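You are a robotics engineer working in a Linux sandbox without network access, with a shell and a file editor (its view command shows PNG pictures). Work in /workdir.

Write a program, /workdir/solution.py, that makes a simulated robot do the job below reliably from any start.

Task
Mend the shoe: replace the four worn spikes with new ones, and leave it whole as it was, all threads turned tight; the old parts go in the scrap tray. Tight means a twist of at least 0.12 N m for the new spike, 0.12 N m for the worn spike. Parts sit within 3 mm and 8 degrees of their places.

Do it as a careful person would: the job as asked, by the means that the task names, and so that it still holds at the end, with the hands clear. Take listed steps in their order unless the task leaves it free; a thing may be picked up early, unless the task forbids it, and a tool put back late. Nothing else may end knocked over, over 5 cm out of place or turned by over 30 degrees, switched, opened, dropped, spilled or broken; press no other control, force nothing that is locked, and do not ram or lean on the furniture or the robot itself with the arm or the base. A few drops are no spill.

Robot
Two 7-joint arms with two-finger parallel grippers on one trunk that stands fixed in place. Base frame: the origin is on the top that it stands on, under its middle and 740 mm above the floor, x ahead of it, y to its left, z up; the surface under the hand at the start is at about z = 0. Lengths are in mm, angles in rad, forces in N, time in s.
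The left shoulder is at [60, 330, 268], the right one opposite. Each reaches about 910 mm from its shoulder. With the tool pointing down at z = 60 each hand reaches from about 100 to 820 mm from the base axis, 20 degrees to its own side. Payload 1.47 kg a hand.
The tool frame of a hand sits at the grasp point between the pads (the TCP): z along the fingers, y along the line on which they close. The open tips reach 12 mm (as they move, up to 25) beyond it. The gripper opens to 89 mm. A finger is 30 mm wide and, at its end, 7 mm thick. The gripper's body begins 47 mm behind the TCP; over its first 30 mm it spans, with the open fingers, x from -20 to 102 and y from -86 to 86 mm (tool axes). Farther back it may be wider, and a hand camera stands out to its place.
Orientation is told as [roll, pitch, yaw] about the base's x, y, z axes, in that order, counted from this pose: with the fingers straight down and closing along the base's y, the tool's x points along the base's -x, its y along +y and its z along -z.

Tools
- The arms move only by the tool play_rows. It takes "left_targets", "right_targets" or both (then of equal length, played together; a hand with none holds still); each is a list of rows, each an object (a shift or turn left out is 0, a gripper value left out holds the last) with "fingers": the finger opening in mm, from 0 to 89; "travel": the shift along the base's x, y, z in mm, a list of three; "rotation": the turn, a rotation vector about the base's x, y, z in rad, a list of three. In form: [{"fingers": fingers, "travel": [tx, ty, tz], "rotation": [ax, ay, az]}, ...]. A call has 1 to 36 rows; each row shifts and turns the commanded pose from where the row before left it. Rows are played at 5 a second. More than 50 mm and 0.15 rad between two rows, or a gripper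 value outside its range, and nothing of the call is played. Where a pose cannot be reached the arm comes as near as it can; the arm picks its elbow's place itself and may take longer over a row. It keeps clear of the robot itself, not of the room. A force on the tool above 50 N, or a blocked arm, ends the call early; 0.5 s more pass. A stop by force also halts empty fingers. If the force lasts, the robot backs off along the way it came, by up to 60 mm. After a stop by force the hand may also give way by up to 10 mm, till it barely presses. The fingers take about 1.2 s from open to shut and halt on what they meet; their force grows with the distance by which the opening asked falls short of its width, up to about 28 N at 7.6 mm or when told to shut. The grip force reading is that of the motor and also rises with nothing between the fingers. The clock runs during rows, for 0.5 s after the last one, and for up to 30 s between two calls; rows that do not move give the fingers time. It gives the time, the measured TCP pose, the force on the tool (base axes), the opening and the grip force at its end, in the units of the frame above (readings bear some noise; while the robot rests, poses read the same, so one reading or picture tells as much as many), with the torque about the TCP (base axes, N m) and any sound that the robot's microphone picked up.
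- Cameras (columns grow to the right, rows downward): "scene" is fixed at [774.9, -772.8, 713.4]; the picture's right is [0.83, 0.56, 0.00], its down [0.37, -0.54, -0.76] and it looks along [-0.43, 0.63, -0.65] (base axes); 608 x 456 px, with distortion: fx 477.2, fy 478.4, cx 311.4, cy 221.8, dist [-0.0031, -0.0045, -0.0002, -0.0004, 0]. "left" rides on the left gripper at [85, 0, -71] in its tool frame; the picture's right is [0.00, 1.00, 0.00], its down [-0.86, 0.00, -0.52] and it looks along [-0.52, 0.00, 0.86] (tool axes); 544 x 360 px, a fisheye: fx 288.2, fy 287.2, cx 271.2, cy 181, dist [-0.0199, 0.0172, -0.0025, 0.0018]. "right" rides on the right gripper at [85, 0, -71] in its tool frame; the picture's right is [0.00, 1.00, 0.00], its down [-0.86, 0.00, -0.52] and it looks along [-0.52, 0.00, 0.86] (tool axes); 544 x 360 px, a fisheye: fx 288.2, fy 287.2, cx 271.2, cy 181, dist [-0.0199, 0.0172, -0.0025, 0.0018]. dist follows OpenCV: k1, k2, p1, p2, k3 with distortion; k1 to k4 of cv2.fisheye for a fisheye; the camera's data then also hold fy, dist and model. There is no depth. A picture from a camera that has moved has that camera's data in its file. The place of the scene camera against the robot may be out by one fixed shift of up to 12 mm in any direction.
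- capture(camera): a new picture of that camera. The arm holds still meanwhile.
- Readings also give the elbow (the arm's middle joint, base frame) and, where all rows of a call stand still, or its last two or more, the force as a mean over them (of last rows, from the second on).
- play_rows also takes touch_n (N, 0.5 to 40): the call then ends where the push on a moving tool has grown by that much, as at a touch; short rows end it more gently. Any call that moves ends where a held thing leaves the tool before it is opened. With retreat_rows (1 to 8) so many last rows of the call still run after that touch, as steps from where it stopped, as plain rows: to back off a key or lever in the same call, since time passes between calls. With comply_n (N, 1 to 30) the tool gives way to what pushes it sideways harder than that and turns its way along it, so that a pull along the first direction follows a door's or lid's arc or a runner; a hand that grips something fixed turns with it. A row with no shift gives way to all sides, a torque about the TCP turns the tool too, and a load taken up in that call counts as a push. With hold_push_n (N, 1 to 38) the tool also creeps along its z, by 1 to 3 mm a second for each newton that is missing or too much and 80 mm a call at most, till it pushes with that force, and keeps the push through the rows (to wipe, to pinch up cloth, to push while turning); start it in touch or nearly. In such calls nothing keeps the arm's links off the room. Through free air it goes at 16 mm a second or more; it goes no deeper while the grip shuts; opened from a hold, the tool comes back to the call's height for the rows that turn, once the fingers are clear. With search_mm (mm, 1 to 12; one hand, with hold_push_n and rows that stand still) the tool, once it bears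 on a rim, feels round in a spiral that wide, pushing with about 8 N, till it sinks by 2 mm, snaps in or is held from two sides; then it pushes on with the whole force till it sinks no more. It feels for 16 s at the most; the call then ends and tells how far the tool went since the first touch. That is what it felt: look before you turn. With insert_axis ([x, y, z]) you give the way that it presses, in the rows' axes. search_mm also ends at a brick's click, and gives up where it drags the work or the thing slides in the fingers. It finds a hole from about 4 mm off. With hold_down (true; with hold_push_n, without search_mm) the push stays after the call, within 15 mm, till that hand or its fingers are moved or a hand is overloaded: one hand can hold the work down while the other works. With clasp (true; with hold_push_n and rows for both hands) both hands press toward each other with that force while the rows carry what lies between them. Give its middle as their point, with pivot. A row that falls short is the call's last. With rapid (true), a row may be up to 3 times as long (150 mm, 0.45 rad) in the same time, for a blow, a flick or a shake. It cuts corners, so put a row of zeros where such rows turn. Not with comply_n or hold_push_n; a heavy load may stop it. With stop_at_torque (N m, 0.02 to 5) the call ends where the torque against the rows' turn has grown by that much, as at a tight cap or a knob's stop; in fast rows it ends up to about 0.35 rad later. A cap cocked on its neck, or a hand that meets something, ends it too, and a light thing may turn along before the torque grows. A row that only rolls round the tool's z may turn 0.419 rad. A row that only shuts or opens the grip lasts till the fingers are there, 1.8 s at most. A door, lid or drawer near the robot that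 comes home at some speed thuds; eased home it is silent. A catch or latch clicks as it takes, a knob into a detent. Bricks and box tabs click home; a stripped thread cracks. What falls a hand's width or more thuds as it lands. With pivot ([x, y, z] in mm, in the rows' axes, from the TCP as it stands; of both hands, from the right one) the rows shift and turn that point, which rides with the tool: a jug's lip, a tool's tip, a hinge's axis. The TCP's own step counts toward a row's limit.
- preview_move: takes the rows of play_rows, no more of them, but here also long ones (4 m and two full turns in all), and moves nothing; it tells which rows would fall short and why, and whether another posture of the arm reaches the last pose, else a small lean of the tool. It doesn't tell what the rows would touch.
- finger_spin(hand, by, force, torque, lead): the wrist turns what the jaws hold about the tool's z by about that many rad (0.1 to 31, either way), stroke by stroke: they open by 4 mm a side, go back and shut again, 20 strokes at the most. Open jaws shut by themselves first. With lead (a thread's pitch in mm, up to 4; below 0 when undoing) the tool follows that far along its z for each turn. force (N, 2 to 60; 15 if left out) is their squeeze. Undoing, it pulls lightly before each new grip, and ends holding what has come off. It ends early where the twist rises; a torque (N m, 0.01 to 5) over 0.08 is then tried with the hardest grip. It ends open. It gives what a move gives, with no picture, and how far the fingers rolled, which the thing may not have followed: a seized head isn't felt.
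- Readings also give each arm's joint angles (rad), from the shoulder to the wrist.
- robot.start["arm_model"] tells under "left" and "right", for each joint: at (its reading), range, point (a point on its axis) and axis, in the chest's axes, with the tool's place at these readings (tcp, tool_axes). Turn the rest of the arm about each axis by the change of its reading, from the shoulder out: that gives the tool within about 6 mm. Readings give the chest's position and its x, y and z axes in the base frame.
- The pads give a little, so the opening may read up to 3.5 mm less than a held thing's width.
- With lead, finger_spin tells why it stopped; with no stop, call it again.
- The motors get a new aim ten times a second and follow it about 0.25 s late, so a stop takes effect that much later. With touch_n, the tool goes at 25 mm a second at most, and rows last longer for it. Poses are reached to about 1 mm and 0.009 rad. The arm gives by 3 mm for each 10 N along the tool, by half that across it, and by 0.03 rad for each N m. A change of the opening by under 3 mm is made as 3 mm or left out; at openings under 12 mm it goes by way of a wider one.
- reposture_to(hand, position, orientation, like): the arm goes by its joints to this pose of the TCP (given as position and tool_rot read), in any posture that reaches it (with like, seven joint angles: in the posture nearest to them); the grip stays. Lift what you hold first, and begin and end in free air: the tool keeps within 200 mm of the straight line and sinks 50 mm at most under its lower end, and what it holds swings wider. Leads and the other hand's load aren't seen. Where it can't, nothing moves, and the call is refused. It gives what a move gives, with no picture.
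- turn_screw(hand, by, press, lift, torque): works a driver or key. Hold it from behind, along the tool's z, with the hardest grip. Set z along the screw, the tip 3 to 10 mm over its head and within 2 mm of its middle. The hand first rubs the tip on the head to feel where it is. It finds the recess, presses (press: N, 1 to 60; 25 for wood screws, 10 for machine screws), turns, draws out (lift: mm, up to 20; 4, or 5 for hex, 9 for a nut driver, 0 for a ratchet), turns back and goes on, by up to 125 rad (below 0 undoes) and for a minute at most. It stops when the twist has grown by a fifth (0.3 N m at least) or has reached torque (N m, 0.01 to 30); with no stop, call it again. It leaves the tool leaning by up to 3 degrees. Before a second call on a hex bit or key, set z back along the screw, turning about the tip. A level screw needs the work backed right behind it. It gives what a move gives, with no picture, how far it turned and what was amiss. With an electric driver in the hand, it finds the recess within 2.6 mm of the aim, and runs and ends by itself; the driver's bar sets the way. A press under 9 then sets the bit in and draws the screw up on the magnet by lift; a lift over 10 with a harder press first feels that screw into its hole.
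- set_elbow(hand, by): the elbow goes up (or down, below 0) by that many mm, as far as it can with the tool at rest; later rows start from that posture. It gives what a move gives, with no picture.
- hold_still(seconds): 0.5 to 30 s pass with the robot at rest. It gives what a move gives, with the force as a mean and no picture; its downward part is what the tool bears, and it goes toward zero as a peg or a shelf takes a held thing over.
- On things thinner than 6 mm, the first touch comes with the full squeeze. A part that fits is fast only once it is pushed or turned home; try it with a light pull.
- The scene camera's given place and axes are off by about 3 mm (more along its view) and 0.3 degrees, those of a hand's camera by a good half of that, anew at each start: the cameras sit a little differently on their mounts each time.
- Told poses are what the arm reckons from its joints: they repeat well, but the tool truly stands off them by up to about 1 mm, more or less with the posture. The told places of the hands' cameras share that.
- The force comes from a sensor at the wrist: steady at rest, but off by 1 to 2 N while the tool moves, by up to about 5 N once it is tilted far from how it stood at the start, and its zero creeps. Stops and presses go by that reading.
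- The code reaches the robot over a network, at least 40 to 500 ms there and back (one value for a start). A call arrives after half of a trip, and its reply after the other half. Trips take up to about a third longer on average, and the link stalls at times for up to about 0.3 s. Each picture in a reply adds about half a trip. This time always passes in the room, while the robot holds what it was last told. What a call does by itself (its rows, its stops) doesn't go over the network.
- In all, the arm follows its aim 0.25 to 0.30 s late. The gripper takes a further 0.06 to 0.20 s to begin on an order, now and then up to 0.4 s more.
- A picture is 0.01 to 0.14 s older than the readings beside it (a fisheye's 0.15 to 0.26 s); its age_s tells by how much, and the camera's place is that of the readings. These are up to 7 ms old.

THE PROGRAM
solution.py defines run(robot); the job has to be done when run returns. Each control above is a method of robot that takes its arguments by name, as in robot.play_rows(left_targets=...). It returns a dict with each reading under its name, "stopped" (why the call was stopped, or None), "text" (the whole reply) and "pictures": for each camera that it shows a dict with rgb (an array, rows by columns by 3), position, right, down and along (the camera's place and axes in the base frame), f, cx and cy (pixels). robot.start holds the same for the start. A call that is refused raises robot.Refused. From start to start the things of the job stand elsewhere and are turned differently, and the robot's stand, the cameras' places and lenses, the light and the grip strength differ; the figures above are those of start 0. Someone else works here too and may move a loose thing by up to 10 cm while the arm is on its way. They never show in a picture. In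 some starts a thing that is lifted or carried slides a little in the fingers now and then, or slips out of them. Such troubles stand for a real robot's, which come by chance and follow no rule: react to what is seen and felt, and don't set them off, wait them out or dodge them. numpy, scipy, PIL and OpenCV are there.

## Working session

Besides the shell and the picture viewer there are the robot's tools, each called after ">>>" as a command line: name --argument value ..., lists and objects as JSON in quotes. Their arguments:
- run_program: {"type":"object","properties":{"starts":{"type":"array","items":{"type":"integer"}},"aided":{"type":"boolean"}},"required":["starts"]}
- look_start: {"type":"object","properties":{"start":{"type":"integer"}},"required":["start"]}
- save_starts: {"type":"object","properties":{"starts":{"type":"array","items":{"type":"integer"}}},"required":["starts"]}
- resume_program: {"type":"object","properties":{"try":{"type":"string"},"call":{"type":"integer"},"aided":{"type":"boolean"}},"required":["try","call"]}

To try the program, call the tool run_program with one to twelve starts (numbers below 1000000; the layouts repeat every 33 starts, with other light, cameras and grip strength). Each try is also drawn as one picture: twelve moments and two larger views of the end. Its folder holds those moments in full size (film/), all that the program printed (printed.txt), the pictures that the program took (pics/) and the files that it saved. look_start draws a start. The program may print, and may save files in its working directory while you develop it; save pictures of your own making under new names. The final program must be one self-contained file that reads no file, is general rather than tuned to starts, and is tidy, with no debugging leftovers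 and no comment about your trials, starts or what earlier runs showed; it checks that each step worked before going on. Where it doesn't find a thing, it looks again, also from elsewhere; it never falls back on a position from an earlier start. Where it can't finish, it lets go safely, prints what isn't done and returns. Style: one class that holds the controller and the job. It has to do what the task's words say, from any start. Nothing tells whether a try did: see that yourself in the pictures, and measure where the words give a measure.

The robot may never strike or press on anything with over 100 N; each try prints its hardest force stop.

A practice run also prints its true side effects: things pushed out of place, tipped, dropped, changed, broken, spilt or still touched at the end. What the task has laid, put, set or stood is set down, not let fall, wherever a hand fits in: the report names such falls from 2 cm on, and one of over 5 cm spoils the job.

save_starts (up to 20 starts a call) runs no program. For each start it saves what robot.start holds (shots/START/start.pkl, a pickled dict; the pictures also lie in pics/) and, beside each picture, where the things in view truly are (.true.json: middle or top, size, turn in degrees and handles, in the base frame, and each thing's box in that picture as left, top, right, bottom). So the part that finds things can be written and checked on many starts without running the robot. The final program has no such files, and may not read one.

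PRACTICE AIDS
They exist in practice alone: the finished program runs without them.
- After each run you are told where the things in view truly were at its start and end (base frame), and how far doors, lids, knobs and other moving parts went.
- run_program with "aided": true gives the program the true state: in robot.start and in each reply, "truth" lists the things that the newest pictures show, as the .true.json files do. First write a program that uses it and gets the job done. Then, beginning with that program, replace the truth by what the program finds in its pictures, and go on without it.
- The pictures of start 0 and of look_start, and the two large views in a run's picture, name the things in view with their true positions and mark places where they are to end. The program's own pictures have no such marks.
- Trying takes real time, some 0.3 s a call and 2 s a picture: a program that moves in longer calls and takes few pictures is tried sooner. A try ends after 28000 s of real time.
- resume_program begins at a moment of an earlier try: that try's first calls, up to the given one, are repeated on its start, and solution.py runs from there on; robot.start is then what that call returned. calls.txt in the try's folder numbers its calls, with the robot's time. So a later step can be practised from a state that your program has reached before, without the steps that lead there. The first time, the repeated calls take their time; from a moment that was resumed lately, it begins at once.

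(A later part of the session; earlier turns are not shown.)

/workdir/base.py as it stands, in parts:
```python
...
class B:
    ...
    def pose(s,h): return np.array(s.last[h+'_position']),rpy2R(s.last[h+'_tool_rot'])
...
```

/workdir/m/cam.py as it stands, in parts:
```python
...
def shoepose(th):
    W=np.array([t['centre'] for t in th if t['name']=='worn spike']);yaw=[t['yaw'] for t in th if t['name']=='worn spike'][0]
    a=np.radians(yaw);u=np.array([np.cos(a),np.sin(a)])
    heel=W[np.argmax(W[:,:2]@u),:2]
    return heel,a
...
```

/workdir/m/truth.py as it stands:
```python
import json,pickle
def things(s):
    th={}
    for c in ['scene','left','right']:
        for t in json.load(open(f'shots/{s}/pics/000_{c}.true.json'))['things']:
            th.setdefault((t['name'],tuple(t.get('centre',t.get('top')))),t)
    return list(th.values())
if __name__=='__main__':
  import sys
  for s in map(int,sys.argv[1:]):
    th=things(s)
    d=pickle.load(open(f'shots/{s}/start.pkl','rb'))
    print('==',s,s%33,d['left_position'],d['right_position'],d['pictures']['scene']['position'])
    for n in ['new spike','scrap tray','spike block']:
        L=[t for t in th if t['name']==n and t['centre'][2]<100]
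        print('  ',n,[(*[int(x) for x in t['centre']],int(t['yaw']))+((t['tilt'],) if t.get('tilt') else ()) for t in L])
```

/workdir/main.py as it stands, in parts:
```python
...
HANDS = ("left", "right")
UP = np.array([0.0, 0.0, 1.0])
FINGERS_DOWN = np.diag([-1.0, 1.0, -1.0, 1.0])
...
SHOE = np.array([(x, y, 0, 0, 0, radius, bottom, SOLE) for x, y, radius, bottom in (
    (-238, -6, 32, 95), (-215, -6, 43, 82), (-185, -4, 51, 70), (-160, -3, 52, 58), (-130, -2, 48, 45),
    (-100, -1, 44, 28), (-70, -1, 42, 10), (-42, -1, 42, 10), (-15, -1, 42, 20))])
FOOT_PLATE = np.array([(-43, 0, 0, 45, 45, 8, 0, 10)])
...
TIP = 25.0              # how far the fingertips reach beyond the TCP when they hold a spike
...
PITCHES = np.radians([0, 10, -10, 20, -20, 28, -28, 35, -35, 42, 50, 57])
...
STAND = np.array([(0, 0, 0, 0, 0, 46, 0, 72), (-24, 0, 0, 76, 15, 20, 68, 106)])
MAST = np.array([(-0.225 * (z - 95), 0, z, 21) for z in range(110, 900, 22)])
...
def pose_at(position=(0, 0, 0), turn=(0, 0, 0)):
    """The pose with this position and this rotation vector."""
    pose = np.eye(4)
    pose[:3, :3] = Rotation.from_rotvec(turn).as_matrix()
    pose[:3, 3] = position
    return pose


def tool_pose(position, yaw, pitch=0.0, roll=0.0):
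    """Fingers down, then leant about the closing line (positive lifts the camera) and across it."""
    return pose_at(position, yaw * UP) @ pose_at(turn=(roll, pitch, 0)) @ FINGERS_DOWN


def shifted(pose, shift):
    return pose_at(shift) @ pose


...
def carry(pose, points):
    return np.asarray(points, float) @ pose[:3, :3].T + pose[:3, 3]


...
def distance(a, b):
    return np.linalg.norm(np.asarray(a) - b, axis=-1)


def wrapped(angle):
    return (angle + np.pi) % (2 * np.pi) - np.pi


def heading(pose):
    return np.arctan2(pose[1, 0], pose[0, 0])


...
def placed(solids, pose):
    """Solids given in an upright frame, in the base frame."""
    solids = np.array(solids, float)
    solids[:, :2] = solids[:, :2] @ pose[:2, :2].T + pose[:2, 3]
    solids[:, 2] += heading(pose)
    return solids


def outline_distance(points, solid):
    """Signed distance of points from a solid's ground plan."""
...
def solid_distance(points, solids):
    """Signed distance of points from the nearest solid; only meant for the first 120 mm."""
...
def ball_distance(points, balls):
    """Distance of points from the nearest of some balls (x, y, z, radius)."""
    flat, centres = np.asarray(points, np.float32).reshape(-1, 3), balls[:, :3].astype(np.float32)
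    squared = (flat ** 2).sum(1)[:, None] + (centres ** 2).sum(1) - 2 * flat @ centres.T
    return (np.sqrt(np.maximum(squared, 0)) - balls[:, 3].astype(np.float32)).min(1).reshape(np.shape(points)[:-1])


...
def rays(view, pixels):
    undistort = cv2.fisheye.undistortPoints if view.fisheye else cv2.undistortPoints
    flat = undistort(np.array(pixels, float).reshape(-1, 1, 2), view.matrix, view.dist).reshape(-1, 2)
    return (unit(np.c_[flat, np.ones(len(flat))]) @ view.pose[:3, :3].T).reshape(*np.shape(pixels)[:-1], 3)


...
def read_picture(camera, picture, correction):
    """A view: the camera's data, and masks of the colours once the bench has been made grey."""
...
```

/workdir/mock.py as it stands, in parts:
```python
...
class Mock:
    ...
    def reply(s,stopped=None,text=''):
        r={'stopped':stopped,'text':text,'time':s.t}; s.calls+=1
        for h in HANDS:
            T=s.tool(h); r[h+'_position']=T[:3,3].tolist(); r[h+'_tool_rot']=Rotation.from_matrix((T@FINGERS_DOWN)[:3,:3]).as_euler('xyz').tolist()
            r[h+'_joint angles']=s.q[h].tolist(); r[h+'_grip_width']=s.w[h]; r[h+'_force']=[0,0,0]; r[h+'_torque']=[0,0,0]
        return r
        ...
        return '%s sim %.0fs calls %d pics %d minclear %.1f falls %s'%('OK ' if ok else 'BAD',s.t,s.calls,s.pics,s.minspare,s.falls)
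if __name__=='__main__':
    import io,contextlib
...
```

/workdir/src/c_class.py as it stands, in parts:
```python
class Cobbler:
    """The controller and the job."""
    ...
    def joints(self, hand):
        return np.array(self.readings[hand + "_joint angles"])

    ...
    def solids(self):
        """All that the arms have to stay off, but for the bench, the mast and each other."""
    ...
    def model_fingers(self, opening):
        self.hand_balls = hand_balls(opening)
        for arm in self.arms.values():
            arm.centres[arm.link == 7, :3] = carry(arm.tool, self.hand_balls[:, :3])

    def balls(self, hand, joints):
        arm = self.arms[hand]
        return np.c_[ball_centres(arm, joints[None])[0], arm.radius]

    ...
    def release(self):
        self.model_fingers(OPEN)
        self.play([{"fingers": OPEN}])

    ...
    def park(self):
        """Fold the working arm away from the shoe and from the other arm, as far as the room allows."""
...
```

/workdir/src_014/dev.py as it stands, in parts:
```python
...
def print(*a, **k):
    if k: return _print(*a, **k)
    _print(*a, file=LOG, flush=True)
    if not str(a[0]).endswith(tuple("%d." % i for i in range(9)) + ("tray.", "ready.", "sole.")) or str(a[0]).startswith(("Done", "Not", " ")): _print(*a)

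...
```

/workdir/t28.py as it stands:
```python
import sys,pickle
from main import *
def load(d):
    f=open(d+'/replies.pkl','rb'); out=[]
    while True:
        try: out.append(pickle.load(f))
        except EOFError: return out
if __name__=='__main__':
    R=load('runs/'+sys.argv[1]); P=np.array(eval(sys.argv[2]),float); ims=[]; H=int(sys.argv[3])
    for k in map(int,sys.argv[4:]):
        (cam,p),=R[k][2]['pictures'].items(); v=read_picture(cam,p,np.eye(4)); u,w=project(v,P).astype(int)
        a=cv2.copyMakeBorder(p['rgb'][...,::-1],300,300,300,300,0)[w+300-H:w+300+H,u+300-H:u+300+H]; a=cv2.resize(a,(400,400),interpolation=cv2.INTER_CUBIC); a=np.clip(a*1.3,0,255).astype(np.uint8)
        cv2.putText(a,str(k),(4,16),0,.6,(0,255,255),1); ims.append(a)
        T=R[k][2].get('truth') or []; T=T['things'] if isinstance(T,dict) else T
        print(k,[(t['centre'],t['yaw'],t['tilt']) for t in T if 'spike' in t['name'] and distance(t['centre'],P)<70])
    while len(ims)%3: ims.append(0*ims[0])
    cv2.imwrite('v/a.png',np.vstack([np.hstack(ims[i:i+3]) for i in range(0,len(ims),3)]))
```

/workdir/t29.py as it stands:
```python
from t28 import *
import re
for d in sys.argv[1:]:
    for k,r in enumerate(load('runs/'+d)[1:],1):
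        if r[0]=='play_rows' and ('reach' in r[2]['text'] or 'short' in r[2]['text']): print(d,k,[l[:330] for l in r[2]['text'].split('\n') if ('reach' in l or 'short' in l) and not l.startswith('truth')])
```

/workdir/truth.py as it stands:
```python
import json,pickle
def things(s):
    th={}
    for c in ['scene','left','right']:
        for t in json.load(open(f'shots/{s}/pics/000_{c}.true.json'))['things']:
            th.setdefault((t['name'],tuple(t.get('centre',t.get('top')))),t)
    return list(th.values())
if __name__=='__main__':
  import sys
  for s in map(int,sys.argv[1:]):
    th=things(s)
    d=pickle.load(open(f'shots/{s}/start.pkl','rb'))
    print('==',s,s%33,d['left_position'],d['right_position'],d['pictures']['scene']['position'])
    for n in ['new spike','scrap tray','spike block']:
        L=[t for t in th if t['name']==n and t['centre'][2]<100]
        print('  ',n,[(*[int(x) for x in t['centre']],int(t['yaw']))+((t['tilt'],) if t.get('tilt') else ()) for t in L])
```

```bash
cd /workdir && grep -n -E "drag_out|locate|FAILED|failed" runs/015_start13/log.txt | cut -c1-230 | sed -n 8,40p
```

```text
78:59 fetch>drag_out>move l 1x{'travel': [9.94, -5.76, 16.37]}  t 124.8 p [368.1, 174.3, 57.7] r [0.0, -0.611, 2.618] F [0.5, -1.5, 0.2] Tz -0.09 w 0.0  
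79:60 fetch>drag_out>withdraw l 1x{'travel': [9.94, -5.74, 16.38]}  t 125.6 p [377.4, 168.7, 74.5] r [0.002, -0.611, 2.616] F [0.5, -1.3, 0.2] Tz -0.08 w 0.0  
80:61 fetch>drag_out>release l 1x{'fingers': 36.0}  t 127.5 p [377.4, 168.7, 74.3] r [0.0, -0.611, 2.618] F [0.6, -1.2, 0.4] Tz -0.08 w 36.0  
86:  That failed: the spike isn't where it was seen.
92:== FAILED
99:   locate 1 [144.71  77.82   7.21] tilt 4 misfit 0.047 floor 0.0 truth [144.0, 78.0, 7.0] tilt 0 err [ 0.71 -0.18  0.21]
104:   locate 2 [144.92  77.48   7.13] tilt 2 misfit 0.046 floor 0.0 truth [144.0, 78.0, 7.0] tilt 0 err [ 0.92 -0.52  0.13]
194:   locate 1 [123.81  -0.2    7.09] tilt 1 misfit 0.037 floor 0.0 truth [123.0, 0.0, 7.0] tilt 0 err [ 0.81 -0.2   0.09]
199:   locate 2 [124.54  -0.83   7.1 ] tilt 2 misfit 0.036 floor 0.0 truth [123.0, 0.0, 7.0] tilt 0 err [ 1.54 -0.83  0.1 ]
287:   locate 1 [262.97 -72.9    7.07] tilt 1 misfit 0.048 floor 0.0 truth [262.0, -73.0, 7.0] tilt 0 err [0.97 0.1  0.07]
292:   locate 2 [263.04 -73.04   7.04] tilt 1 misfit 0.043 floor 0.0 truth [262.0, -73.0, 7.0] tilt 0 err [ 1.04 -0.04  0.04]
385:  That failed: the spike isn't where it was seen.
391:== FAILED
398:   locate 1 [304.2  163.97   7.78] tilt 21 misfit 0.097 floor 0.0 truth [305.0, 163.0, 8.0] tilt 26 err [-0.8   0.97 -0.22]
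402:   locate 2 [304.5  163.19   7.8 ] tilt 26 misfit 0.099 floor 0.0 truth [305.0, 163.0, 8.0] tilt 26 err [-0.5   0.19 -0.2 ]
404:308 fetch>drag_out l 1x{'fingers': 0}  t 527.0 p [336.5, 145.2, 88.8] r [-0.002, -0.611, 2.616] F [0.9, -1.5, 0.7] Tz -0.07 w 0.0  
405:309 fetch>drag_out>move l 2x{'travel': [-8.9, 4.9, -14.47]}  t 528.1 p [317.4, 154.9, 59.3] r [-0.002, -0.612, 2.625] F [1.0, -1.7, 0.9] Tz -0.08 w 0.0  
406:310 fetch>drag_out>move l 1x{'travel': [1.3, 0.1, 0.56], 'rotation': [-0.0, -0.0, -0.01]}  t 528.9 p [319.9, 154.5, 60.4] r [0.009, -0.607, 2.611] F [0.9, -1.5, 0.7] Tz -0.07 w 0.0  
407:311 fetch>drag_out>feel_toward l 21x{'travel': [-0.74, 0.42, -1.16]} {'touch_n': 3.0} t 532.7 p [310.3, 159.4, 44.2] r [-0.002, -0.611, 2.616] F [0.8, -1.7, 1.0] Tz -0.08 w 0.0  ["stopped in row 16 (left hand): the force on th
408:312 fetch>drag_out>feel_toward l 8x{'travel': [-0.75, 0.49, -1.01]} {'touch_n': 3.0} t 534.0 p [310.3, 159.9, 44.0] r [-0.002, -0.611, 2.616] F [1.0, -1.7, 1.1] Tz -0.07 w 0.0  ["stopped in row 3 (left hand): the force on the 
409:313 fetch>drag_out l 1x{'travel': [0.0, 0.0, -1.5]}  t 534.8 p [310.7, 159.4, 43.6] r [-0.002, -0.609, 2.616] F [1.4, -2.4, 2.8] Tz -0.07 w 0.0  
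410:314 fetch>drag_out>move l 19x{'travel': [2.67, 1.11, 0.0]} {'touch_n': 15} t 539.2 p [361.4, 181.1, 42.5] r [-0.002, -0.611, 2.616] F [1.0, -1.7, 0.8] Tz -0.08 w 0.0  
411:315 fetch>drag_out>move l 1x{'travel': [9.9, -5.79, 16.38]}  t 540.0 p [371.5, 175.2, 59.8] r [-0.002, -0.609, 2.616] F [1.0, -1.7, 0.8] Tz -0.08 w 0.0  
412:316 fetch>drag_out>withdraw l 1x{'travel': [9.88, -5.77, 16.4]}  t 540.9 p [381.8, 169.2, 75.8] r [-0.002, -0.611, 2.616] F [1.0, -1.6, 0.7] Tz -0.07 w 0.0  
413:317 fetch>drag_out>release l 1x{'fingers': 36.0}  t 542.3 p [381.8, 169.2, 75.8] r [-0.002, -0.611, 2.616] F [0.8, -1.5, 0.7] Tz -0.08 w 36.0  
419:  That failed: the spike isn't where it was seen.
425:== FAILED
431:   locate 1 [305.18 163.73   7.8 ] tilt 24 misfit 0.053 floor 0.0 truth [305.0, 163.0, 8.0] tilt 26 err [ 0.18  0.73 -0.2 ]
435:   locate 2 [305.   163.57   7.78] tilt 21 misfit 0.077 floor 0.0 truth [305.0, 163.0, 8.0] tilt 26 err [-0.    0.57 -0.22]
437:328 fetch>drag_out l 1x{'fingers': 0}  t 560.3 p [340.4, 154.2, 88.3] r [0.0, -0.611, 2.88] F [1.0, -1.3, 0.8] Tz -0.07 w 0.0  
438:329 fetch>drag_out>move l 2x{'travel': [-9.79, 2.57, -14.23]}  t 561.3 p [320.9, 159.6, 60.2] r [0.0, -0.613, 2.88] F [1.1, -1.2, 0.8] Tz -0.07 w 0.0  
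439:330 fetch>drag_out>feel_toward l 20x{'travel': [-0.81, 0.2, -1.21]} {'touch_n': 3.0} t 565.1 p [310.3, 161.6, 43.5] r [0.0, -0.611, 2.88] F [1.3, -1.3, 1.2] Tz -0.06 w 0.0  ["stopped in row 16 (left hand): the force on the too
440:331 fetch>drag_out>feel_toward l 7x{'travel': [-0.79, 0.29, -1.06]} {'touch_n': 3.0} t 566.4 p [310.2, 161.3, 43.3] r [0.0, -0.611, 2.88] F [1.2, -1.2, 1.3] Tz -0.06 w 0.0  ["stopped in row 3 (left hand): the force on the tool
```

```bash
cd /workdir && python t29.py 015_start22 015_start26 015_start13 015_start7 015_start25 2>&1 | cut -c1-400 | awk 'NR<=4 || /start26/' | head -10; python t22.py runs/014_* runs/015_* | cut -c1-330
```

```text
015_start22 557 ['left hand out of reach, approached as far as the arm can: row 1 (row 1: the arm would meet the other arm; short by 13.0 mm and 0.0 rad)']
015_start22 559 ['left hand out of reach, approached as far as the arm can: row 1 (row 1: the arm would meet the other arm; short by 13.0 mm and 0.0 rad)']
015_start22 561 ['left hand out of reach, approached as far as the arm can: row 1 (row 1: the arm would meet the other arm; short by 13.0 mm and 0.0 rad)']
015_start22 563 ['left hand out of reach, approached as far as the arm can: row 1 (row 1: the arm would meet the other arm; short by 13.0 mm and 0.0 rad)']
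015_start26 429 ["right hand out of reach, approached as far as the arm can: row 3 (row 3: the arm would meet the robot's body; short by 7.0 mm and 0.0 rad)"]
015_start26 447 ["right hand out of reach, approached as far as the arm can: row 3 (row 3: the arm would meet the robot's body; short by 19.0 mm and 0.0 rad)"]
015_start26 471 ["right hand out of reach, approached as far as the arm can: row 3 (row 3: the arm would meet the robot's body; short by 9.0 mm and 0.0 rad)"]
reposture_to mast ['4_start20 322: 12 L7 r17', '15_start7 364: 17 L4 r42', '14_start0 353: 29 L7 r21', '4_start22 11: 30 L7 r17', '14_start0 3: 31 L7 r17', '14_start1 3: 31 L7 r17']
reposture_to stand ['14_start1 46: 24 L7 r17', '14_start1 54: 24 L7 r17', '5_start22 461: 26 L7 r3', '5_start22 460: 26 L7 r3', '5_start26 427: 26 L7 r3', '5_start13 146: 28 L7 r17']
reposture_to other ['5_start22 492: 12 L5 r42', '5_start22 537: 12 L5 r42', '5_start22 429: 12 L5 r42', '5_start22 471: 13 L5 r42', '5_start22 407: 14 L5 r42', '5_start22 450: 14 L5 r42']
reposture_to own ['5_start26 576: 35 L7 r3', '5_start26 577: 35 L7 r3', '5_start26 402: 40 L7 r17', '5_start26 303: 41 L7 r17', '5_start26 440: 42 L7 r17', '5_start26 441: 42 L7 r17']
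play_rows mast ['15_start7 363: 17 L4 r42', '5_start22 554: 25 L4 r42', '5_start22 555: 25 L4 r42', '5_start22 556: 25 L4 r42', '5_start22 557: 26 L4 r42!', '5_start22 558: 26 L4 r42']
play_rows stand ['14_start1 51: 12 L7 r17', '5_start13 150: 13 L7 r20', '5_start13 151: 13 L7 r20', '14_start1 334: 15 L7 r17', '14_start1 335: 15 L7 r17', '5_start22 231: 15 L7 r20']
play_rows other ['5_start22 491: 12 L5 r42', '5_start22 490: 12 L5 r42', '5_start22 536: 12 L5 r42', '5_start22 428: 12 L5 r42', '5_start22 535: 13 L5 r42', '5_start22 470: 13 L5 r42']
play_rows own ['5_start26 407: 15 L7 r17', '5_start26 308: 15 L7 r17', '5_start26 406: 15 L7 r17', '5_start26 306: 15 L7 r17', '5_start26 175: 15 L7 r17', '5_start26 405: 15 L7 r17']
refused mast ['5_start22 144: 48 L6 r46', '5_start25 7: 80 L6 r46', '15_start7 416: 91 L7 r3', '5_start25 6: 121 L6 r46', '5_start25 138: 129 L3 r47', '5_start25 139: 181 L2 r52']
refused stand ['5_start22 144: 68 L2 r52', '5_start25 6: 68 L2 r52', '5_start25 7: 68 L2 r52', '5_start25 138: 68 L2 r52', '5_start25 139: 68 L2 r52', '15_start7 376: 68 L2 r52']
refused other ['5_start25 138: 64 L7 r20', '15_start7 376: 212 L6 r46', '15_start7 416: 213 L7 r21', '5_start25 139: 222 L7 r17', '5_start22 144: 263 L6 r46', '5_start25 7: 418 L7 r17']
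refused own ['15_start7 416: 174 L7 r3', '5_start22 144: 224 L7 r21', '15_start7 376: 263 L7 r17', '5_start25 6: 410 L7 r21', '5_start25 7: 427 L7 r21', '5_start25 138: 470 L5 r42']
```

```bash
cd /workdir && cat > t30.py <<'EOF'
# explore which grips / sweeps / rim presses fit at the awkward spikes
import sys,time
from mock import *
def setup(n):
    m=Mock(n); c=Cobbler(m); c.shoe=m.shoe; c.boxes=dict(m.box); c.readings=m.reply()
    if n==22: c.boxes['block']=pose_at((277,-242,8),np.radians(-73)*UP)
    for c.hand in HANDS:
        c.release(); c.park()
    P={13:(17,59),22:(-21,-75),26:(37,-45),7:(27,-105)}[n]
    x=min(m.spikes,key=lambda x:distance(carry(np.linalg.inv(m.shoe),x.pose[:3,3]),(*P,7)))
    return m,c,x
def parts(c,poses):
    B=c.hand_balls; C=B[:,:3]@poses[:,:3,:3].swapaxes(1,2)+poses[:,None,:3,3]
    posts=np.concatenate([MAST]+[c.balls(h,c.joints(h))[c.arms[h].link==0] for h in HANDS])
    rob=np.minimum(solid_distance(C,STAND),ball_distance(C,posts))-B[:,3]
    room=np.minimum(solid_distance(C,c.solids()[2:]),C[...,2])-B[:,3]
    return rob.min(1),room[:,B[:,4]>=6].min(1),room[:,B[:,4]<6].min(1)
if __name__=='__main__':
  for n in (13,22,26):
    m,c,x=setup(n); p=x.pose[:3,3]; hd=heading(m.shoe)
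    for op in (36,30):
        c.model_fingers(op); rows=[];poses=[]
        for yaw,pitch,roll,aside in product(np.arange(48)*np.pi/24,np.radians(np.arange(-40,61,5)),(0,.12,-.12,.25,-.25),(0,5,-5,10,-10)):
            T=tool_pose(p,yaw,pitch,roll)@pose_at((-aside,0,-TIP+2.5))
            low=carry(T,[(a,b*(op/2+7),TIP) for a in(15,-15) for b in(1,-1)])[:,2].min()
            if low<1.5: T=shifted(T,(1.5-low)*UP)
            I=carry(np.linalg.inv(T),p)
            if I[2]>TIP-.5: continue
            rows.append((np.degrees(wrapped(yaw-hd)),np.degrees(pitch),roll,aside)); poses.append(T)
        rows=np.array(rows); poses=np.array(poses); a,b,f=parts(c,poses)
        for nm,sel in (('noroll',rows[:,2]==0),('roll',rows[:,2]!=9)):
            sc=np.where(sel,np.minimum(np.minimum(a-15,b-4),(f-1)*4),-99); k=np.argsort(-sc)[:3]
            print(n,op,nm,(sc>=0).sum(),[(rows[i].round(2).tolist(),'rob %.0f body %.0f fing %.1f'%(a[i],b[i],f[i])) for i in k[:2]])
EOF
OMP_NUM_THREADS=1 python t30.py
```

```text
13 36 noroll 0 [([-172.5, -25.0, 0.0, 5.0], 'rob 78 body -0 fing -1.0'), ([15.0, 50.0, 0.0, -10.0], 'rob 78 body 13 fing -1.2')]
13 36 roll 0 [([7.5, 50.0, -0.12, -10.0], 'rob 78 body 12 fing -0.3'), ([-7.5, 45.0, -0.12, -10.0], 'rob 78 body 5 fing -0.6')]
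13 30 noroll 0 [([-180.0, -35.0, 0.0, 5.0], 'rob 78 body 3 fing 0.4'), ([-7.5, 45.0, 0.0, -10.0], 'rob 78 body 0 fing 0.0')]
13 30 roll 0 [([7.5, 45.0, -0.12, -10.0], 'rob 78 body 14 fing 1.0'), ([0.0, 40.0, -0.12, -10.0], 'rob 78 body 6 fing 0.7')]
22 36 noroll 2 [([-30.0, 60.0, 0.0, -10.0], 'rob 18 body 11 fing 1.1'), ([-30.0, 55.0, 0.0, -10.0], 'rob 15 body 15 fing 1.1')]
22 36 roll 3 [([-37.5, 60.0, -0.12, -10.0], 'rob 16 body 12 fing 2.2'), ([-30.0, 60.0, 0.0, -10.0], 'rob 18 body 11 fing 1.1')]
22 30 noroll 6 [([-22.5, 60.0, 0.0, -10.0], 'rob 29 body 11 fing 2.4'), ([-22.5, 55.0, 0.0, -10.0], 'rob 26 body 9 fing 2.4')]
22 30 roll 17 [([-30.0, 60.0, -0.12, -10.0], 'rob 27 body 11 fing 3.2'), ([-30.0, 55.0, -0.12, -10.0], 'rob 22 body 11 fing 3.2')]
26 36 noroll 0 [([90.0, -25.0, 0.0, 5.0], 'rob 12 body 0 fing -0.2'), ([-97.5, 10.0, 0.0, 10.0], 'rob 20 body -1 fing 2.4')]
26 36 roll 2 [([-120.0, 60.0, -0.12, -10.0], 'rob 26 body 5 fing 1.8'), ([-112.5, 60.0, -0.12, -10.0], 'rob 16 body 11 fing 1.3')]
26 30 noroll 2 [([-112.5, 60.0, 0.0, -10.0], 'rob 24 body 7 fing 2.3'), ([-112.5, 55.0, 0.0, -10.0], 'rob 22 body 4 fing 2.0')]
26 30 roll 4 [([-112.5, 60.0, 0.0, -10.0], 'rob 24 body 7 fing 2.3'), ([-120.0, 60.0, -0.12, -10.0], 'rob 26 body 5 fing 3.6')]
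```

```bash
cd /workdir && cat > t31.py <<'EOF'
from t30 import *
def pushes(p,floor,opening=0,behinds=(17,21,25),low=3.5):
    out=[]
    for yaw,pitch,roll,quarter,skew,behind,lat in product(np.arange(24)*np.pi/12,PITCHES,(0,.25,-.25,.5,-.5),range(4),(0,.3,-.3),behinds,(0,3,-3)):
        if quarter%2==0 and roll: continue
        out.append((yaw,pitch,roll,quarter,skew,behind,lat))
    R=np.array(out); yaw,pitch,roll,q,skew,behind,lat=R.T
    rot=Rotation.from_rotvec(yaw[:,None]*UP).as_matrix()@Rotation.from_rotvec(np.c_[roll,pitch,0*yaw]).as_matrix()@FINGERS_DOWN[:3,:3]
    a=yaw+q*np.pi/2; n=np.c_[np.cos(a),np.sin(a),0*a]; w=np.c_[np.cos(a+skew),np.sin(a+skew),0*a]; side=np.cross(UP,n)
    corners=np.array([(x,y,TIP) for x in(15,-15) for y in(7,-7)])@rot.swapaxes(1,2)
    score=-corners[...,2]+.02*np.einsum('nkc,nc->nk',corners,n)
    sel=score>score.max(1,keepdims=True)-.05
    edge=(corners*sel[...,None]).sum(1)/sel.sum(1)[:,None]
    P=np.tile(np.eye(4),(len(R),1,1)); P[:,:3,:3]=rot
    P[:,:3,3]=p*(1,1,0)+(floor+low)*UP-n*behind[:,None]+side*lat[:,None]-edge
    return R,P,w
if __name__=='__main__':
  for n in (13,22,26):
    m,c,x=setup(n); p=x.pose[:3,3]; hd=heading(m.shoe); c.model_fingers(0)
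    R,P,w=pushes(p,0,behinds=(15,18))
    a,b,f=parts(c,P); ok=(a>=12)&(b>=3)&(f>=0)
    R,P,w,a,b,f=R[ok],P[ok],w[ok],a[ok],b[ok],f[ok]
    for L in (15,30,45):
        Q=P.copy(); Q[:,:3,3]+=L*w; a2,b2,f2=parts(c,Q); a,b,f=np.minimum(a,a2),np.minimum(b,b2),np.minimum(f,f2)
        sc=np.minimum(np.minimum(a-15,b-6),(f-1)*4); 
        sol=c.solids(); sol=sol[(sol[:,7]>1)&(sol[:,6]<15)]
        clear=np.min([outline_distance(p+w*L,s) for s in sol],0)
        sc=np.where(clear>11,sc,-99); k=np.argsort(-sc)
        print(n,'L',L,(sc>=0).sum(),(sc>=-3).sum())
        for i in k[:3]: print('    yaw %.0f pitch %.0f roll %.2f q %d skew %.1f behind %d lat %d'%(np.degrees(wrapped(R[i,0]-hd)),np.degrees(R[i,1]),*R[i,2:]),'way %.0f'%np.degrees(wrapped(np.arctan2(w[i,1],w[i,0])-hd)),'rob %.0f body %.0f fing %.1f'%(a[i],b[i],f[i]))
EOF
OMP_NUM_THREADS=1 python t31.py
```

```text
13 L 15 54 120
    yaw -90 pitch -35 roll 0.00 q 0 skew 0.3 behind 18 lat 0 way -73 rob 78 body 21 fing 4.7
    yaw -90 pitch -35 roll 0.00 q 0 skew 0.3 behind 18 lat -3 way -73 rob 78 body 20 fing 5.7
    yaw -90 pitch -35 roll 0.00 q 0 skew 0.3 behind 15 lat 0 way -73 rob 78 body 18 fing 4.8
13 L 30 14 29
    yaw 105 pitch 57 roll 0.00 q 0 skew 0.3 behind 15 lat 0 way 122 rob 78 body 11 fing 3.4
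    yaw 105 pitch 57 roll 0.00 q 0 skew 0.0 behind 15 lat -3 way 105 rob 78 body 11 fing 2.7
    yaw 105 pitch 57 roll 0.00 q 0 skew -0.3 behind 15 lat 0 way 88 rob 78 body 11 fing 3.4
13 L 45 14 27
    yaw 105 pitch 57 roll 0.00 q 0 skew 0.3 behind 15 lat 0 way 122 rob 78 body 11 fing 3.4
    yaw 105 pitch 57 roll 0.00 q 0 skew 0.0 behind 15 lat -3 way 105 rob 78 body 11 fing 2.7
    yaw 105 pitch 57 roll 0.00 q 0 skew -0.3 behind 15 lat 0 way 88 rob 78 body 11 fing 2.4
22 L 15 51 137
    yaw -30 pitch 57 roll 0.00 q 2 skew 0.0 behind 18 lat -3 way 150 rob 20 body 17 fing 5.4
    yaw -15 pitch 57 roll 0.00 q 2 skew 0.3 behind 18 lat 3 way -178 rob 33 body 10 fing 5.4
    yaw -30 pitch 57 roll -0.25 q 1 skew -0.3 behind 15 lat -3 way 43 rob 19 body 16 fing 6.0
22 L 30 12 28
    yaw -45 pitch 57 roll -0.50 q 3 skew 0.0 behind 18 lat 3 way -135 rob 18 body 8 fing 6.2
    yaw -45 pitch 57 roll -0.50 q 3 skew 0.3 behind 15 lat 0 way -118 rob 20 body 8 fing 6.2
    yaw -45 pitch 57 roll -0.50 q 3 skew 0.3 behind 15 lat 3 way -118 rob 22 body 8 fing 6.2
22 L 45 3 16
    yaw -45 pitch 57 roll -0.50 q 3 skew 0.3 behind 18 lat 3 way -118 rob 16 body 8 fing 6.2
    yaw -45 pitch 57 roll -0.50 q 1 skew -0.3 behind 15 lat -3 way 28 rob 16 body 8 fing 6.2
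    yaw -30 pitch 57 roll -0.25 q 3 skew 0.3 behind 15 lat 3 way -103 rob 19 body 7 fing 6.0
26 L 15 80 200
    yaw 120 pitch -35 roll -0.50 q 3 skew 0.0 behind 15 lat -3 way 30 rob 23 body 16 fing 3.1
    yaw 120 pitch -35 roll -0.50 q 3 skew -0.3 behind 15 lat -3 way 13 rob 23 body 16 fing 3.1
    yaw -75 pitch 50 roll 0.50 q 1 skew -0.3 behind 18 lat -3 way -2 rob 23 body 14 fing 3.2
26 L 30 0 5
    yaw 120 pitch -35 roll -0.50 q 3 skew 0.3 behind 18 lat -3 way 47 rob 15 body 11 fing 1.4
    yaw -60 pitch 50 roll 0.50 q 1 skew 0.3 behind 18 lat 0 way 47 rob 14 body 6 fing 3.4
    yaw 120 pitch -28 roll -0.50 q 1 skew 0.3 behind 15 lat 3 way -133 rob 14 body 4 fing 6.6
26 L 45 2 6
    yaw 105 pitch -35 roll -0.50 q 1 skew 0.3 behind 15 lat 3 way -148 rob 27 body 8 fing 6.7
    yaw 105 pitch -35 roll -0.50 q 1 skew 0.3 behind 18 lat 3 way -148 rob 25 body 8 fing 6.7
    yaw 105 pitch -35 roll -0.50 q 1 skew 0.3 behind 15 lat 0 way -148 rob 29 body 5 fing 5.2
```

```bash
cd /workdir && grep -n -E "capture|locate" runs/015_start13/log.txt | cut -c1-120 | head -30; ls runs/015_start13 runs/015_start13/pics | head -30
```

```text
17:12 look_at>look>capture capture left
20:14 look_at>look>capture capture left
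23:16 look_at>look>capture capture left
28:18 unscrew>look>capture capture left
54:41 scrap>look>capture capture left
61:47 scrap>look>capture capture left
68:51 look_at>look>capture capture left
70:   locate 1 [302.   161.35   7.09] tilt 2 misfit 0.052 floor 0.0 truth [302.0, 161.0, 7.0] tilt 0 err [-0.    0.35  0
84:63 look_at>look>capture capture left
88:65 back_off>look>capture capture scene
90:66 back_off>look>capture capture left
97:69 look_at>look>capture capture left
99:   locate 1 [144.71  77.82   7.21] tilt 4 misfit 0.047 floor 0.0 truth [144.0, 78.0, 7.0] tilt 0 err [ 0.71 -0.18  0.
102:72 fetch>look>capture capture left
104:   locate 2 [144.92  77.48   7.13] tilt 2 misfit 0.046 floor 0.0 truth [144.0, 78.0, 7.0] tilt 0 err [ 0.92 -0.52  0
109:77 look_in_hand>look>capture capture left
117:81 look_in_hand>look>capture capture left
151:111 unscrew>look>capture capture left
178:135 scrap>look>capture capture left
186:142 scrap>look>capture capture left
192:145 look_at>look>capture capture left
194:   locate 1 [123.81  -0.2    7.09] tilt 1 misfit 0.037 floor 0.0 truth [123.0, 0.0, 7.0] tilt 0 err [ 0.81 -0.2   0.
197:148 fetch>look>capture capture left
199:   locate 2 [124.54  -0.83   7.1 ] tilt 2 misfit 0.036 floor 0.0 truth [123.0, 0.0, 7.0] tilt 0 err [ 1.54 -0.83  0.
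204:153 look_in_hand>look>capture capture left
212:157 look_in_hand>look>capture capture left
247:188 unscrew>look>capture capture left
272:210 scrap>look>capture capture left
279:216 scrap>look>capture capture left
285:219 look_at>look>capture capture left
runs/015_start13:
calls.txt
film
film.png
log.txt
pics
printed.txt
replies.pkl
solution.py

runs/015_start13/pics:
000_left.json
000_left.png
000_right.json
000_right.png
000_scene.json
000_scene.png
016_left.json
016_left.png
018_left.json
018_left.png
021_left.json
021_left.png
023_left.json
023_left.png
052_left.json
052_left.png
059_left.json
059_left.png
064_left.json
```

```bash
cd /workdir && cat > t32.py <<'EOF'
# overlay of the shoe model on pictures: t32.py run:call ...
from t28 import *
from cam import shoepose
from truth import things
ims=[]
for a in sys.argv[1:]:
    d,k=a.split(':'); R=load('runs/'+d); (cam,p),=R[int(k)][2]['pictures'].items(); v=read_picture(cam,p,np.eye(4))
    o,h=shoepose(things(int(d.split('start')[1]))); shoe=pose_at((*o,0),h*UP)
    im=np.clip((p['rgb'][...,::-1]/255.)**.6*255,0,255).astype(np.uint8); im=cv2.resize(im,None,fx=1.5,fy=1.5,interpolation=cv2.INTER_CUBIC)[:540,:816].copy()
    g=np.stack(np.meshgrid(np.arange(0,v.size[0],1/1.5),np.arange(0,v.size[1],1/1.5)),-1)[:540,:816]; W=rays(v,g); O=v.pose[:3,3]
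    for sol,col in((placed(SHOE,shoe),(0,255,0)),(placed(FOOT_PLATE,shoe),(255,0,255))):
        m=np.zeros(g.shape[:2],bool)
        for z in np.arange(0.1,139,4.9):
            P=O+W*((z-O[2])/np.minimum(W[...,2:],-1e-3)); 
            for s in sol:
                if s[6]<=z<=s[7]: m|=outline_distance(P,s)<0
        cs,_=cv2.findContours(m.astype(np.uint8),cv2.RETR_LIST,cv2.CHAIN_APPROX_NONE); cv2.drawContours(im,cs,-1,col,1)
    ims.append(im)
while len(ims)%2: ims.append(0*ims[0])
cv2.imwrite('v/a.png',np.vstack([np.hstack(ims[i:i+2]) for i in range(0,len(ims),2)]))
EOF
grep -n -B2 "truth \[148\|truth \[118" runs/015_start26/log.txt runs/015_start22/log.txt | grep capture | cut -c1-100 | head -8; python t32.py 015_start13:51 015_start13:69 015_start13:145 015_start13:72
```

```text
runs/015_start26/log.txt-203-157 look_at>look>capture capture left
runs/015_start22/log.txt-165-129 look_at>look>capture capture right
runs/015_start22/log.txt-288-225 look_at>look>capture capture left
```

View /workdir/v/a.png

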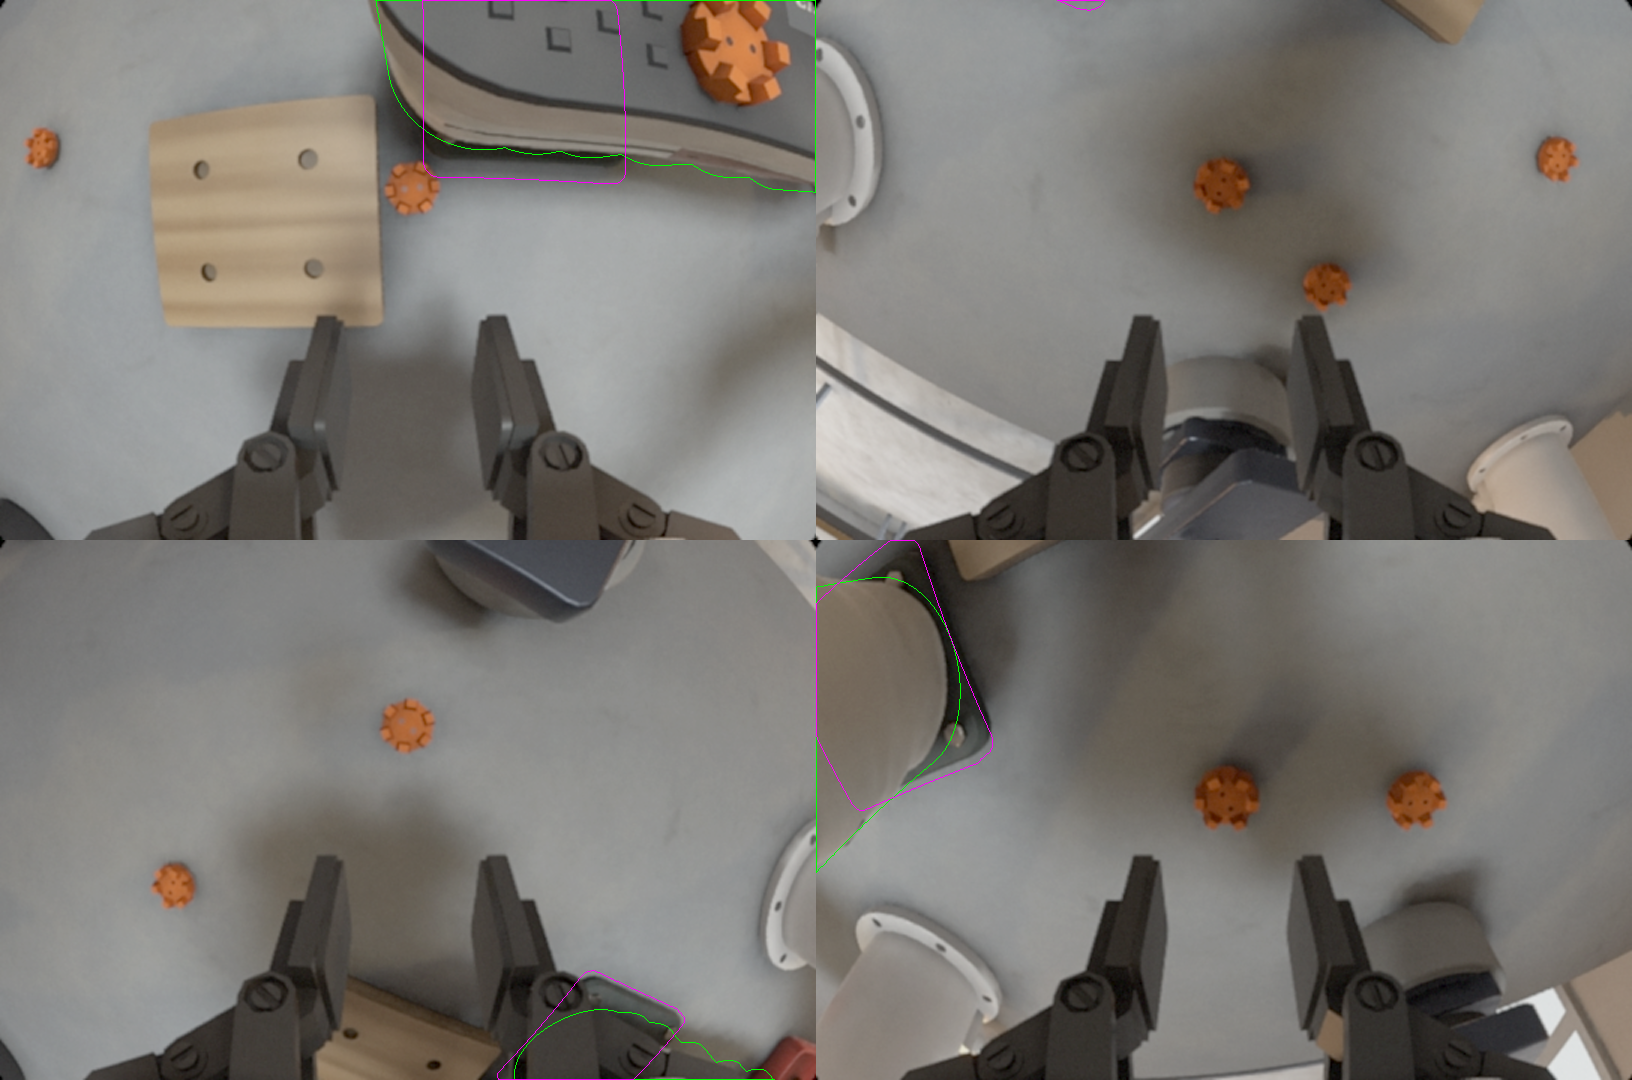

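```bash
cd /workdir && grep -n -E "put_down|scrap|==|scr [0-9]" runs/015_start25/log.txt | sed -E 's/shoe .* tray/tray/; s/block .* scr/scr/; s/np.float64//g; s/array//g; s/ r \[[^]]*\]//; s/ Tz.*//' | awk '/Laying|laying/{p=1} /fetching|unscrewing|starting/{p=0} p' | cut -c1-170 | sed -n 1,75p
```

```text
52:== laying worn spike 1 in the tray
56:43 scrap>look>capture capture right
57:   tray (([212.3 , 368.29]), -80) scr 0
58:44 scrap>put_down>move r 11x{'travel': [-1.83, 3.01, -18.49]}  t 109.0 p [209.9, 385.6, 46.4] F [0.3, -0.5, -0.1]
59:45 scrap>put_down>feel_toward r 22x{'travel': [0.02, -0.01, -1.44]} {'touch_n': 3.0} t 112.0 p [210.3, 385.8, 34.7] F [0.0, -0.4, 0.9]
60:46 scrap>put_down>release r 1x{'fingers': 36.0}  t 113.4 p [210.2, 385.7, 34.6] F [0.1, -0.4, 0.2]
61:47 scrap>put_down>move r 2x{'travel': [0.86, -1.47, 9.85]}  t 114.8 p [211.5, 381.7, 54.6] F [-0.2, -0.3, 0.1]
62:48 scrap>put_down>withdraw r 12x{'travel': [1.68, -2.7, 18.06]}  t 118.0 p [231.7, 349.4, 271.6] F [0.1, -0.1, 0.0]
63:49 scrap>look>capture capture right
64:   tray (([212.09, 368.98]), -80) scr 1
177:== laying worn spike 2 in the tray
184:142 scrap>look>capture capture right
185:   tray (([212.26, 368.68]), -80) scr 1
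186:143 scrap>put_down>move r 3x{'travel': [-3.34, 0.17, -14.89]}  t 291.0 p [235.2, 354.5, 47.4] F [0.0, -0.4, -0.5]
187:144 scrap>put_down>feel_toward r 22x{'travel': [-0.02, -0.02, -1.49]} {'touch_n': 3.0} t 294.1 p [235.0, 355.0, 34.8] F [0.2, -0.1, 0.7]
188:145 scrap>put_down>release r 1x{'fingers': 36.0}  t 295.5 p [234.9, 354.9, 34.7] F [-0.1, -0.3, -0.1]
189:146 scrap>put_down>move r 2x{'travel': [1.68, -0.01, 9.86]}  t 296.6 p [238.7, 354.0, 54.6] F [0.1, 0.1, -0.1]
190:147 scrap>put_down>withdraw r 2x{'travel': [1.68, -0.01, 9.86]}  t 298.0 p [241.5, 354.8, 73.7] F [0.0, -0.1, -0.3]
191:148 scrap>look>capture capture right
192:   tray (([212.41, 368.61]), -80) scr 2
283:== laying worn spike 3 in the tray
287:226 scrap>look>capture capture right
288:   tray (([212.41, 368.61]), -80) scr 2
289:227 scrap>put_down>move r 3x{'travel': [-3.61, 0.21, -15.09]}  t 460.7 p [235.0, 353.6, 46.7] F [-0.6, -0.2, -0.4]
290:228 scrap>put_down>feel_toward r 22x{'travel': [0.0, 0.01, -1.45]} {'touch_n': 3.0} t 462.3 p [236.2, 354.1, 45.9] F [-0.4, -0.1, 0.5]
291:229 scrap>put_down>feel_toward r 21x{'travel': [-0.05, -0.02, -1.48]} {'touch_n': 3.0} t 463.8 p [235.8, 354.1, 45.8] F [0.0, -0.3, 0.5]
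295:   tray (([212.41, 368.61]), -80) scr 2
297:   tray (([212.41, 368.61]), -80) scr 2
298:== FAILED
299:== laying worn spike 3 in the tray
302:234 scrap>look>capture capture right
303:   tray (([212.41, 368.61]), -80) scr 2
304:235 scrap>put_down>move r 3x{'travel': [-3.61, 0.41, -14.66]}  t 470.4 p [235.2, 355.3, 49.0] F [-0.1, -0.3, 0.4]
305:236 scrap>put_down>feel_toward r 23x{'travel': [-0.01, -0.07, -1.49]} {'touch_n': 3.0} t 472.1 p [236.0, 354.8, 45.9] F [0.0, -0.3, 0.7]
306:237 scrap>put_down>feel_toward r 21x{'travel': [-0.04, -0.05, -1.48]} {'touch_n': 3.0} t 473.7 p [236.1, 355.0, 45.5] F [-0.5, 0.2, 1.0]
310:   tray (([212.41, 368.61]), -80) scr 2
312:   tray (([212.41, 368.61]), -80) scr 2
313:== FAILED
314:== laying worn spike 3 in the tray
317:242 scrap>look>capture capture right
318:   tray (([212.41, 368.61]), -80) scr 2
319:243 scrap>put_down>move r 3x{'travel': [-3.51, 0.31, -15.13]}  t 480.7 p [235.9, 353.8, 47.7] F [-0.4, 0.0, -0.4]
320:244 scrap>put_down>feel_toward r 22x{'travel': [-0.04, -0.0, -1.5]} {'touch_n': 3.0} t 482.5 p [235.9, 354.2, 43.8] F [-0.1, -0.2, 0.8]
321:245 scrap>put_down>feel_toward r 20x{'travel': [-0.04, -0.02, -1.45]} {'touch_n': 3.0} t 484.0 p [235.3, 354.7, 43.9] F [-0.3, -0.2, 0.1]
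325:   tray (([212.41, 368.61]), -80) scr 2
327:   tray (([212.41, 368.61]), -80) scr 2
328:== FAILED
329:== laying worn spike 3 in the tray
332:250 scrap>look>capture capture right
333:   tray (([212.41, 368.61]), -80) scr 2
334:251 scrap>put_down>move r 3x{'travel': [-3.34, 0.17, -15.13]}  t 491.2 p [235.4, 354.0, 46.6] F [-0.5, -0.2, -0.7]
335:252 scrap>put_down>feel_toward r 22x{'travel': [-0.01, -0.01, -1.45]} {'touch_n': 3.0} t 493.0 p [235.9, 354.4, 43.7] F [-0.3, -0.6, 0.6]
336:253 scrap>put_down>feel_toward r 20x{'travel': [-0.04, -0.03, -1.45]} {'touch_n': 3.0} t 494.5 p [235.5, 354.7, 43.6] F [-0.5, -0.4, 0.5]
340:   tray (([212.41, 368.61]), -80) scr 2
342:   tray (([212.41, 368.61]), -80) scr 2
343:== FAILED
344:== laying worn spike 3 in the tray
348:259 scrap>look>capture capture right
349:   tray (([212.41, 368.61]), -80) scr 2
350:260 scrap>put_down>move r 3x{'travel': [-2.71, -0.13, -14.49]}  t 504.4 p [240.5, 335.4, 48.7] F [-0.3, -0.2, -0.6]
351:261 scrap>put_down>feel_toward r 23x{'travel': [-0.1, 0.03, -1.48]} {'touch_n': 3.0} t 507.0 p [239.8, 336.2, 37.7] F [-0.6, -0.2, -0.5]
352:262 scrap>put_down>feel_toward r 16x{'travel': [-0.1, -0.01, -1.44]} {'touch_n': 3.0} t 508.6 p [239.7, 336.6, 37.0] F [-0.5, -0.3, -0.4]
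353:263 scrap>put_down>release r 1x{'fingers': 36.0}  t 510.0 p [240.4, 335.9, 37.7] F [0.1, -0.4, 0.9]
354:264 scrap>put_down>move r 2x{'travel': [1.72, -0.0, 9.85]}  t 511.2 p [243.3, 336.2, 58.2] F [-0.6, -0.2, -0.6]
355:265 scrap>put_down>withdraw r 3x{'travel': [2.3, -0.0, 13.13]}  t 512.6 p [249.9, 335.7, 97.1] F [-0.5, -0.2, -0.6]
356:266 scrap>look>capture capture right
357:   tray (([212.41, 368.61]), -80) scr 3
466:== laying worn spike 4 in the tray
470:352 scrap>look>capture capture right
471:   tray (([212.41, 368.61]), -80) scr 3
472:353 scrap>put_down>move r 7x{'travel': [-3.59, 6.03, -16.68]}  t 674.8 p [192.5, 395.0, 48.4] F [-0.1, -1.0, -0.1]
473:354 scrap>put_down>feel_toward r 22x{'travel': [0.07, -0.01, -1.47]} {'touch_n': 3.0} t 677.3 p [193.2, 395.9, 41.0] F [-0.2, -0.8, 0.3]
474:355 scrap>put_down>feel_toward r 17x{'travel': [0.05, -0.06, -1.46]} {'touch_n': 3.0} t 678.8 p [193.2, 396.2, 40.9] F [0.2, -0.5, 0.9]
475:356 scrap>put_down>release r 1x{'fingers': 36.0}  t 680.4 p [193.2, 395.9, 40.9] F [-0.1, -0.9, 0.0]
476:357 scrap>put_down>move r 1x{'travel': [3.43, -5.87, 18.81]}  t 681.5 p [196.4, 389.2, 60.3] F [-0.3, -0.7, 0.1]
```

```bash
cd /workdir && cat t21.py; python t28.py 015_start25 "(225,368,8)" 70 49 142 148 226 266 352
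```

```text
import sys,pickle,types,io,contextlib,numpy as np
np.set_printoptions(precision=2,suppress=True,linewidth=200)
d=sys.argv[1]; src=open(d+'/solution.py').read().split('# ---- development wrapper')[0]
M=types.ModuleType('m'); exec(src,M.__dict__); M.time=types.SimpleNamespace(sleep=lambda s:None)
f=open(d+'/replies.pkl','rb'); R=[]
while True:
    try: R.append(pickle.load(f))
    except EOFError: break
class Refused(Exception): pass
class Rp:
    Refused=Refused; start=R[0]; n=0
    def __getattr__(s,name):
        def call(**kw):
            s.n+=1; r=R[s.n]
            if r[0]=='refused':
                h=kw['hand']; a=c.joints(h); b=np.array(kw['like']); arm=c.arms[h]; Q=np.linspace(a,b,9)
                print(s.n,h,'from',a,'\n like',b,'pos',np.array(kw['position']),'rot',np.array(kw['orientation']),'other',c.joints(M.HANDS[h=='left']),file=sys.stderr)
                C=M.ball_centres(arm,Q); o=c.other_arm(h); m=arm.link>=2
                print('  tcp',M.tool_poses(arm,Q)[:,:3,3].round().tolist(),'\n  solids',(M.solid_distance(C,c.solids())-arm.radius)[:,m].min(1),'\n  mast',(M.ball_distance(C,M.MAST)-arm.radius)[:,m].min(1),'\n  other',(M.ball_distance(C,o[len(M.MAST):])-arm.radius)[:,m].min(1),file=sys.stderr)
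                raise Refused(r[1])
            assert r[0]==name,(s.n,r[0],name)
            return r[2]
        return call
c=M.Cobbler(Rp())
with contextlib.redirect_stdout(io.StringIO()): c.work()
49 [([208.0, 389.0, 10.0], -180.0, 0)]
142 [([241.0, 354.0, 68.0], -119.0, 10), ([208.0, 389.0, 10.0], -180.0, 0)]
148 [([230.0, 355.0, 10.0], -120.0, 0), ([186.0, 368.0, 11.0], -180.0, 25)]
226 [([242.0, 353.0, 68.0], -61.0, 10), ([230.0, 355.0, 10.0], -120.0, 0), ([186.0, 368.0, 11.0], -180.0, 25)]
266 [([235.0, 336.0, 10.0], -61.0, 0), ([221.0, 364.0, 10.0], -119.0, 0), ([187.0, 371.0, 11.0], -179.0, 25)]
352 [([235.0, 336.0, 10.0], -61.0, 0), ([221.0, 364.0, 10.0], -119.0, 0), ([187.0, 371.0, 11.0], -179.0, 25)]
```

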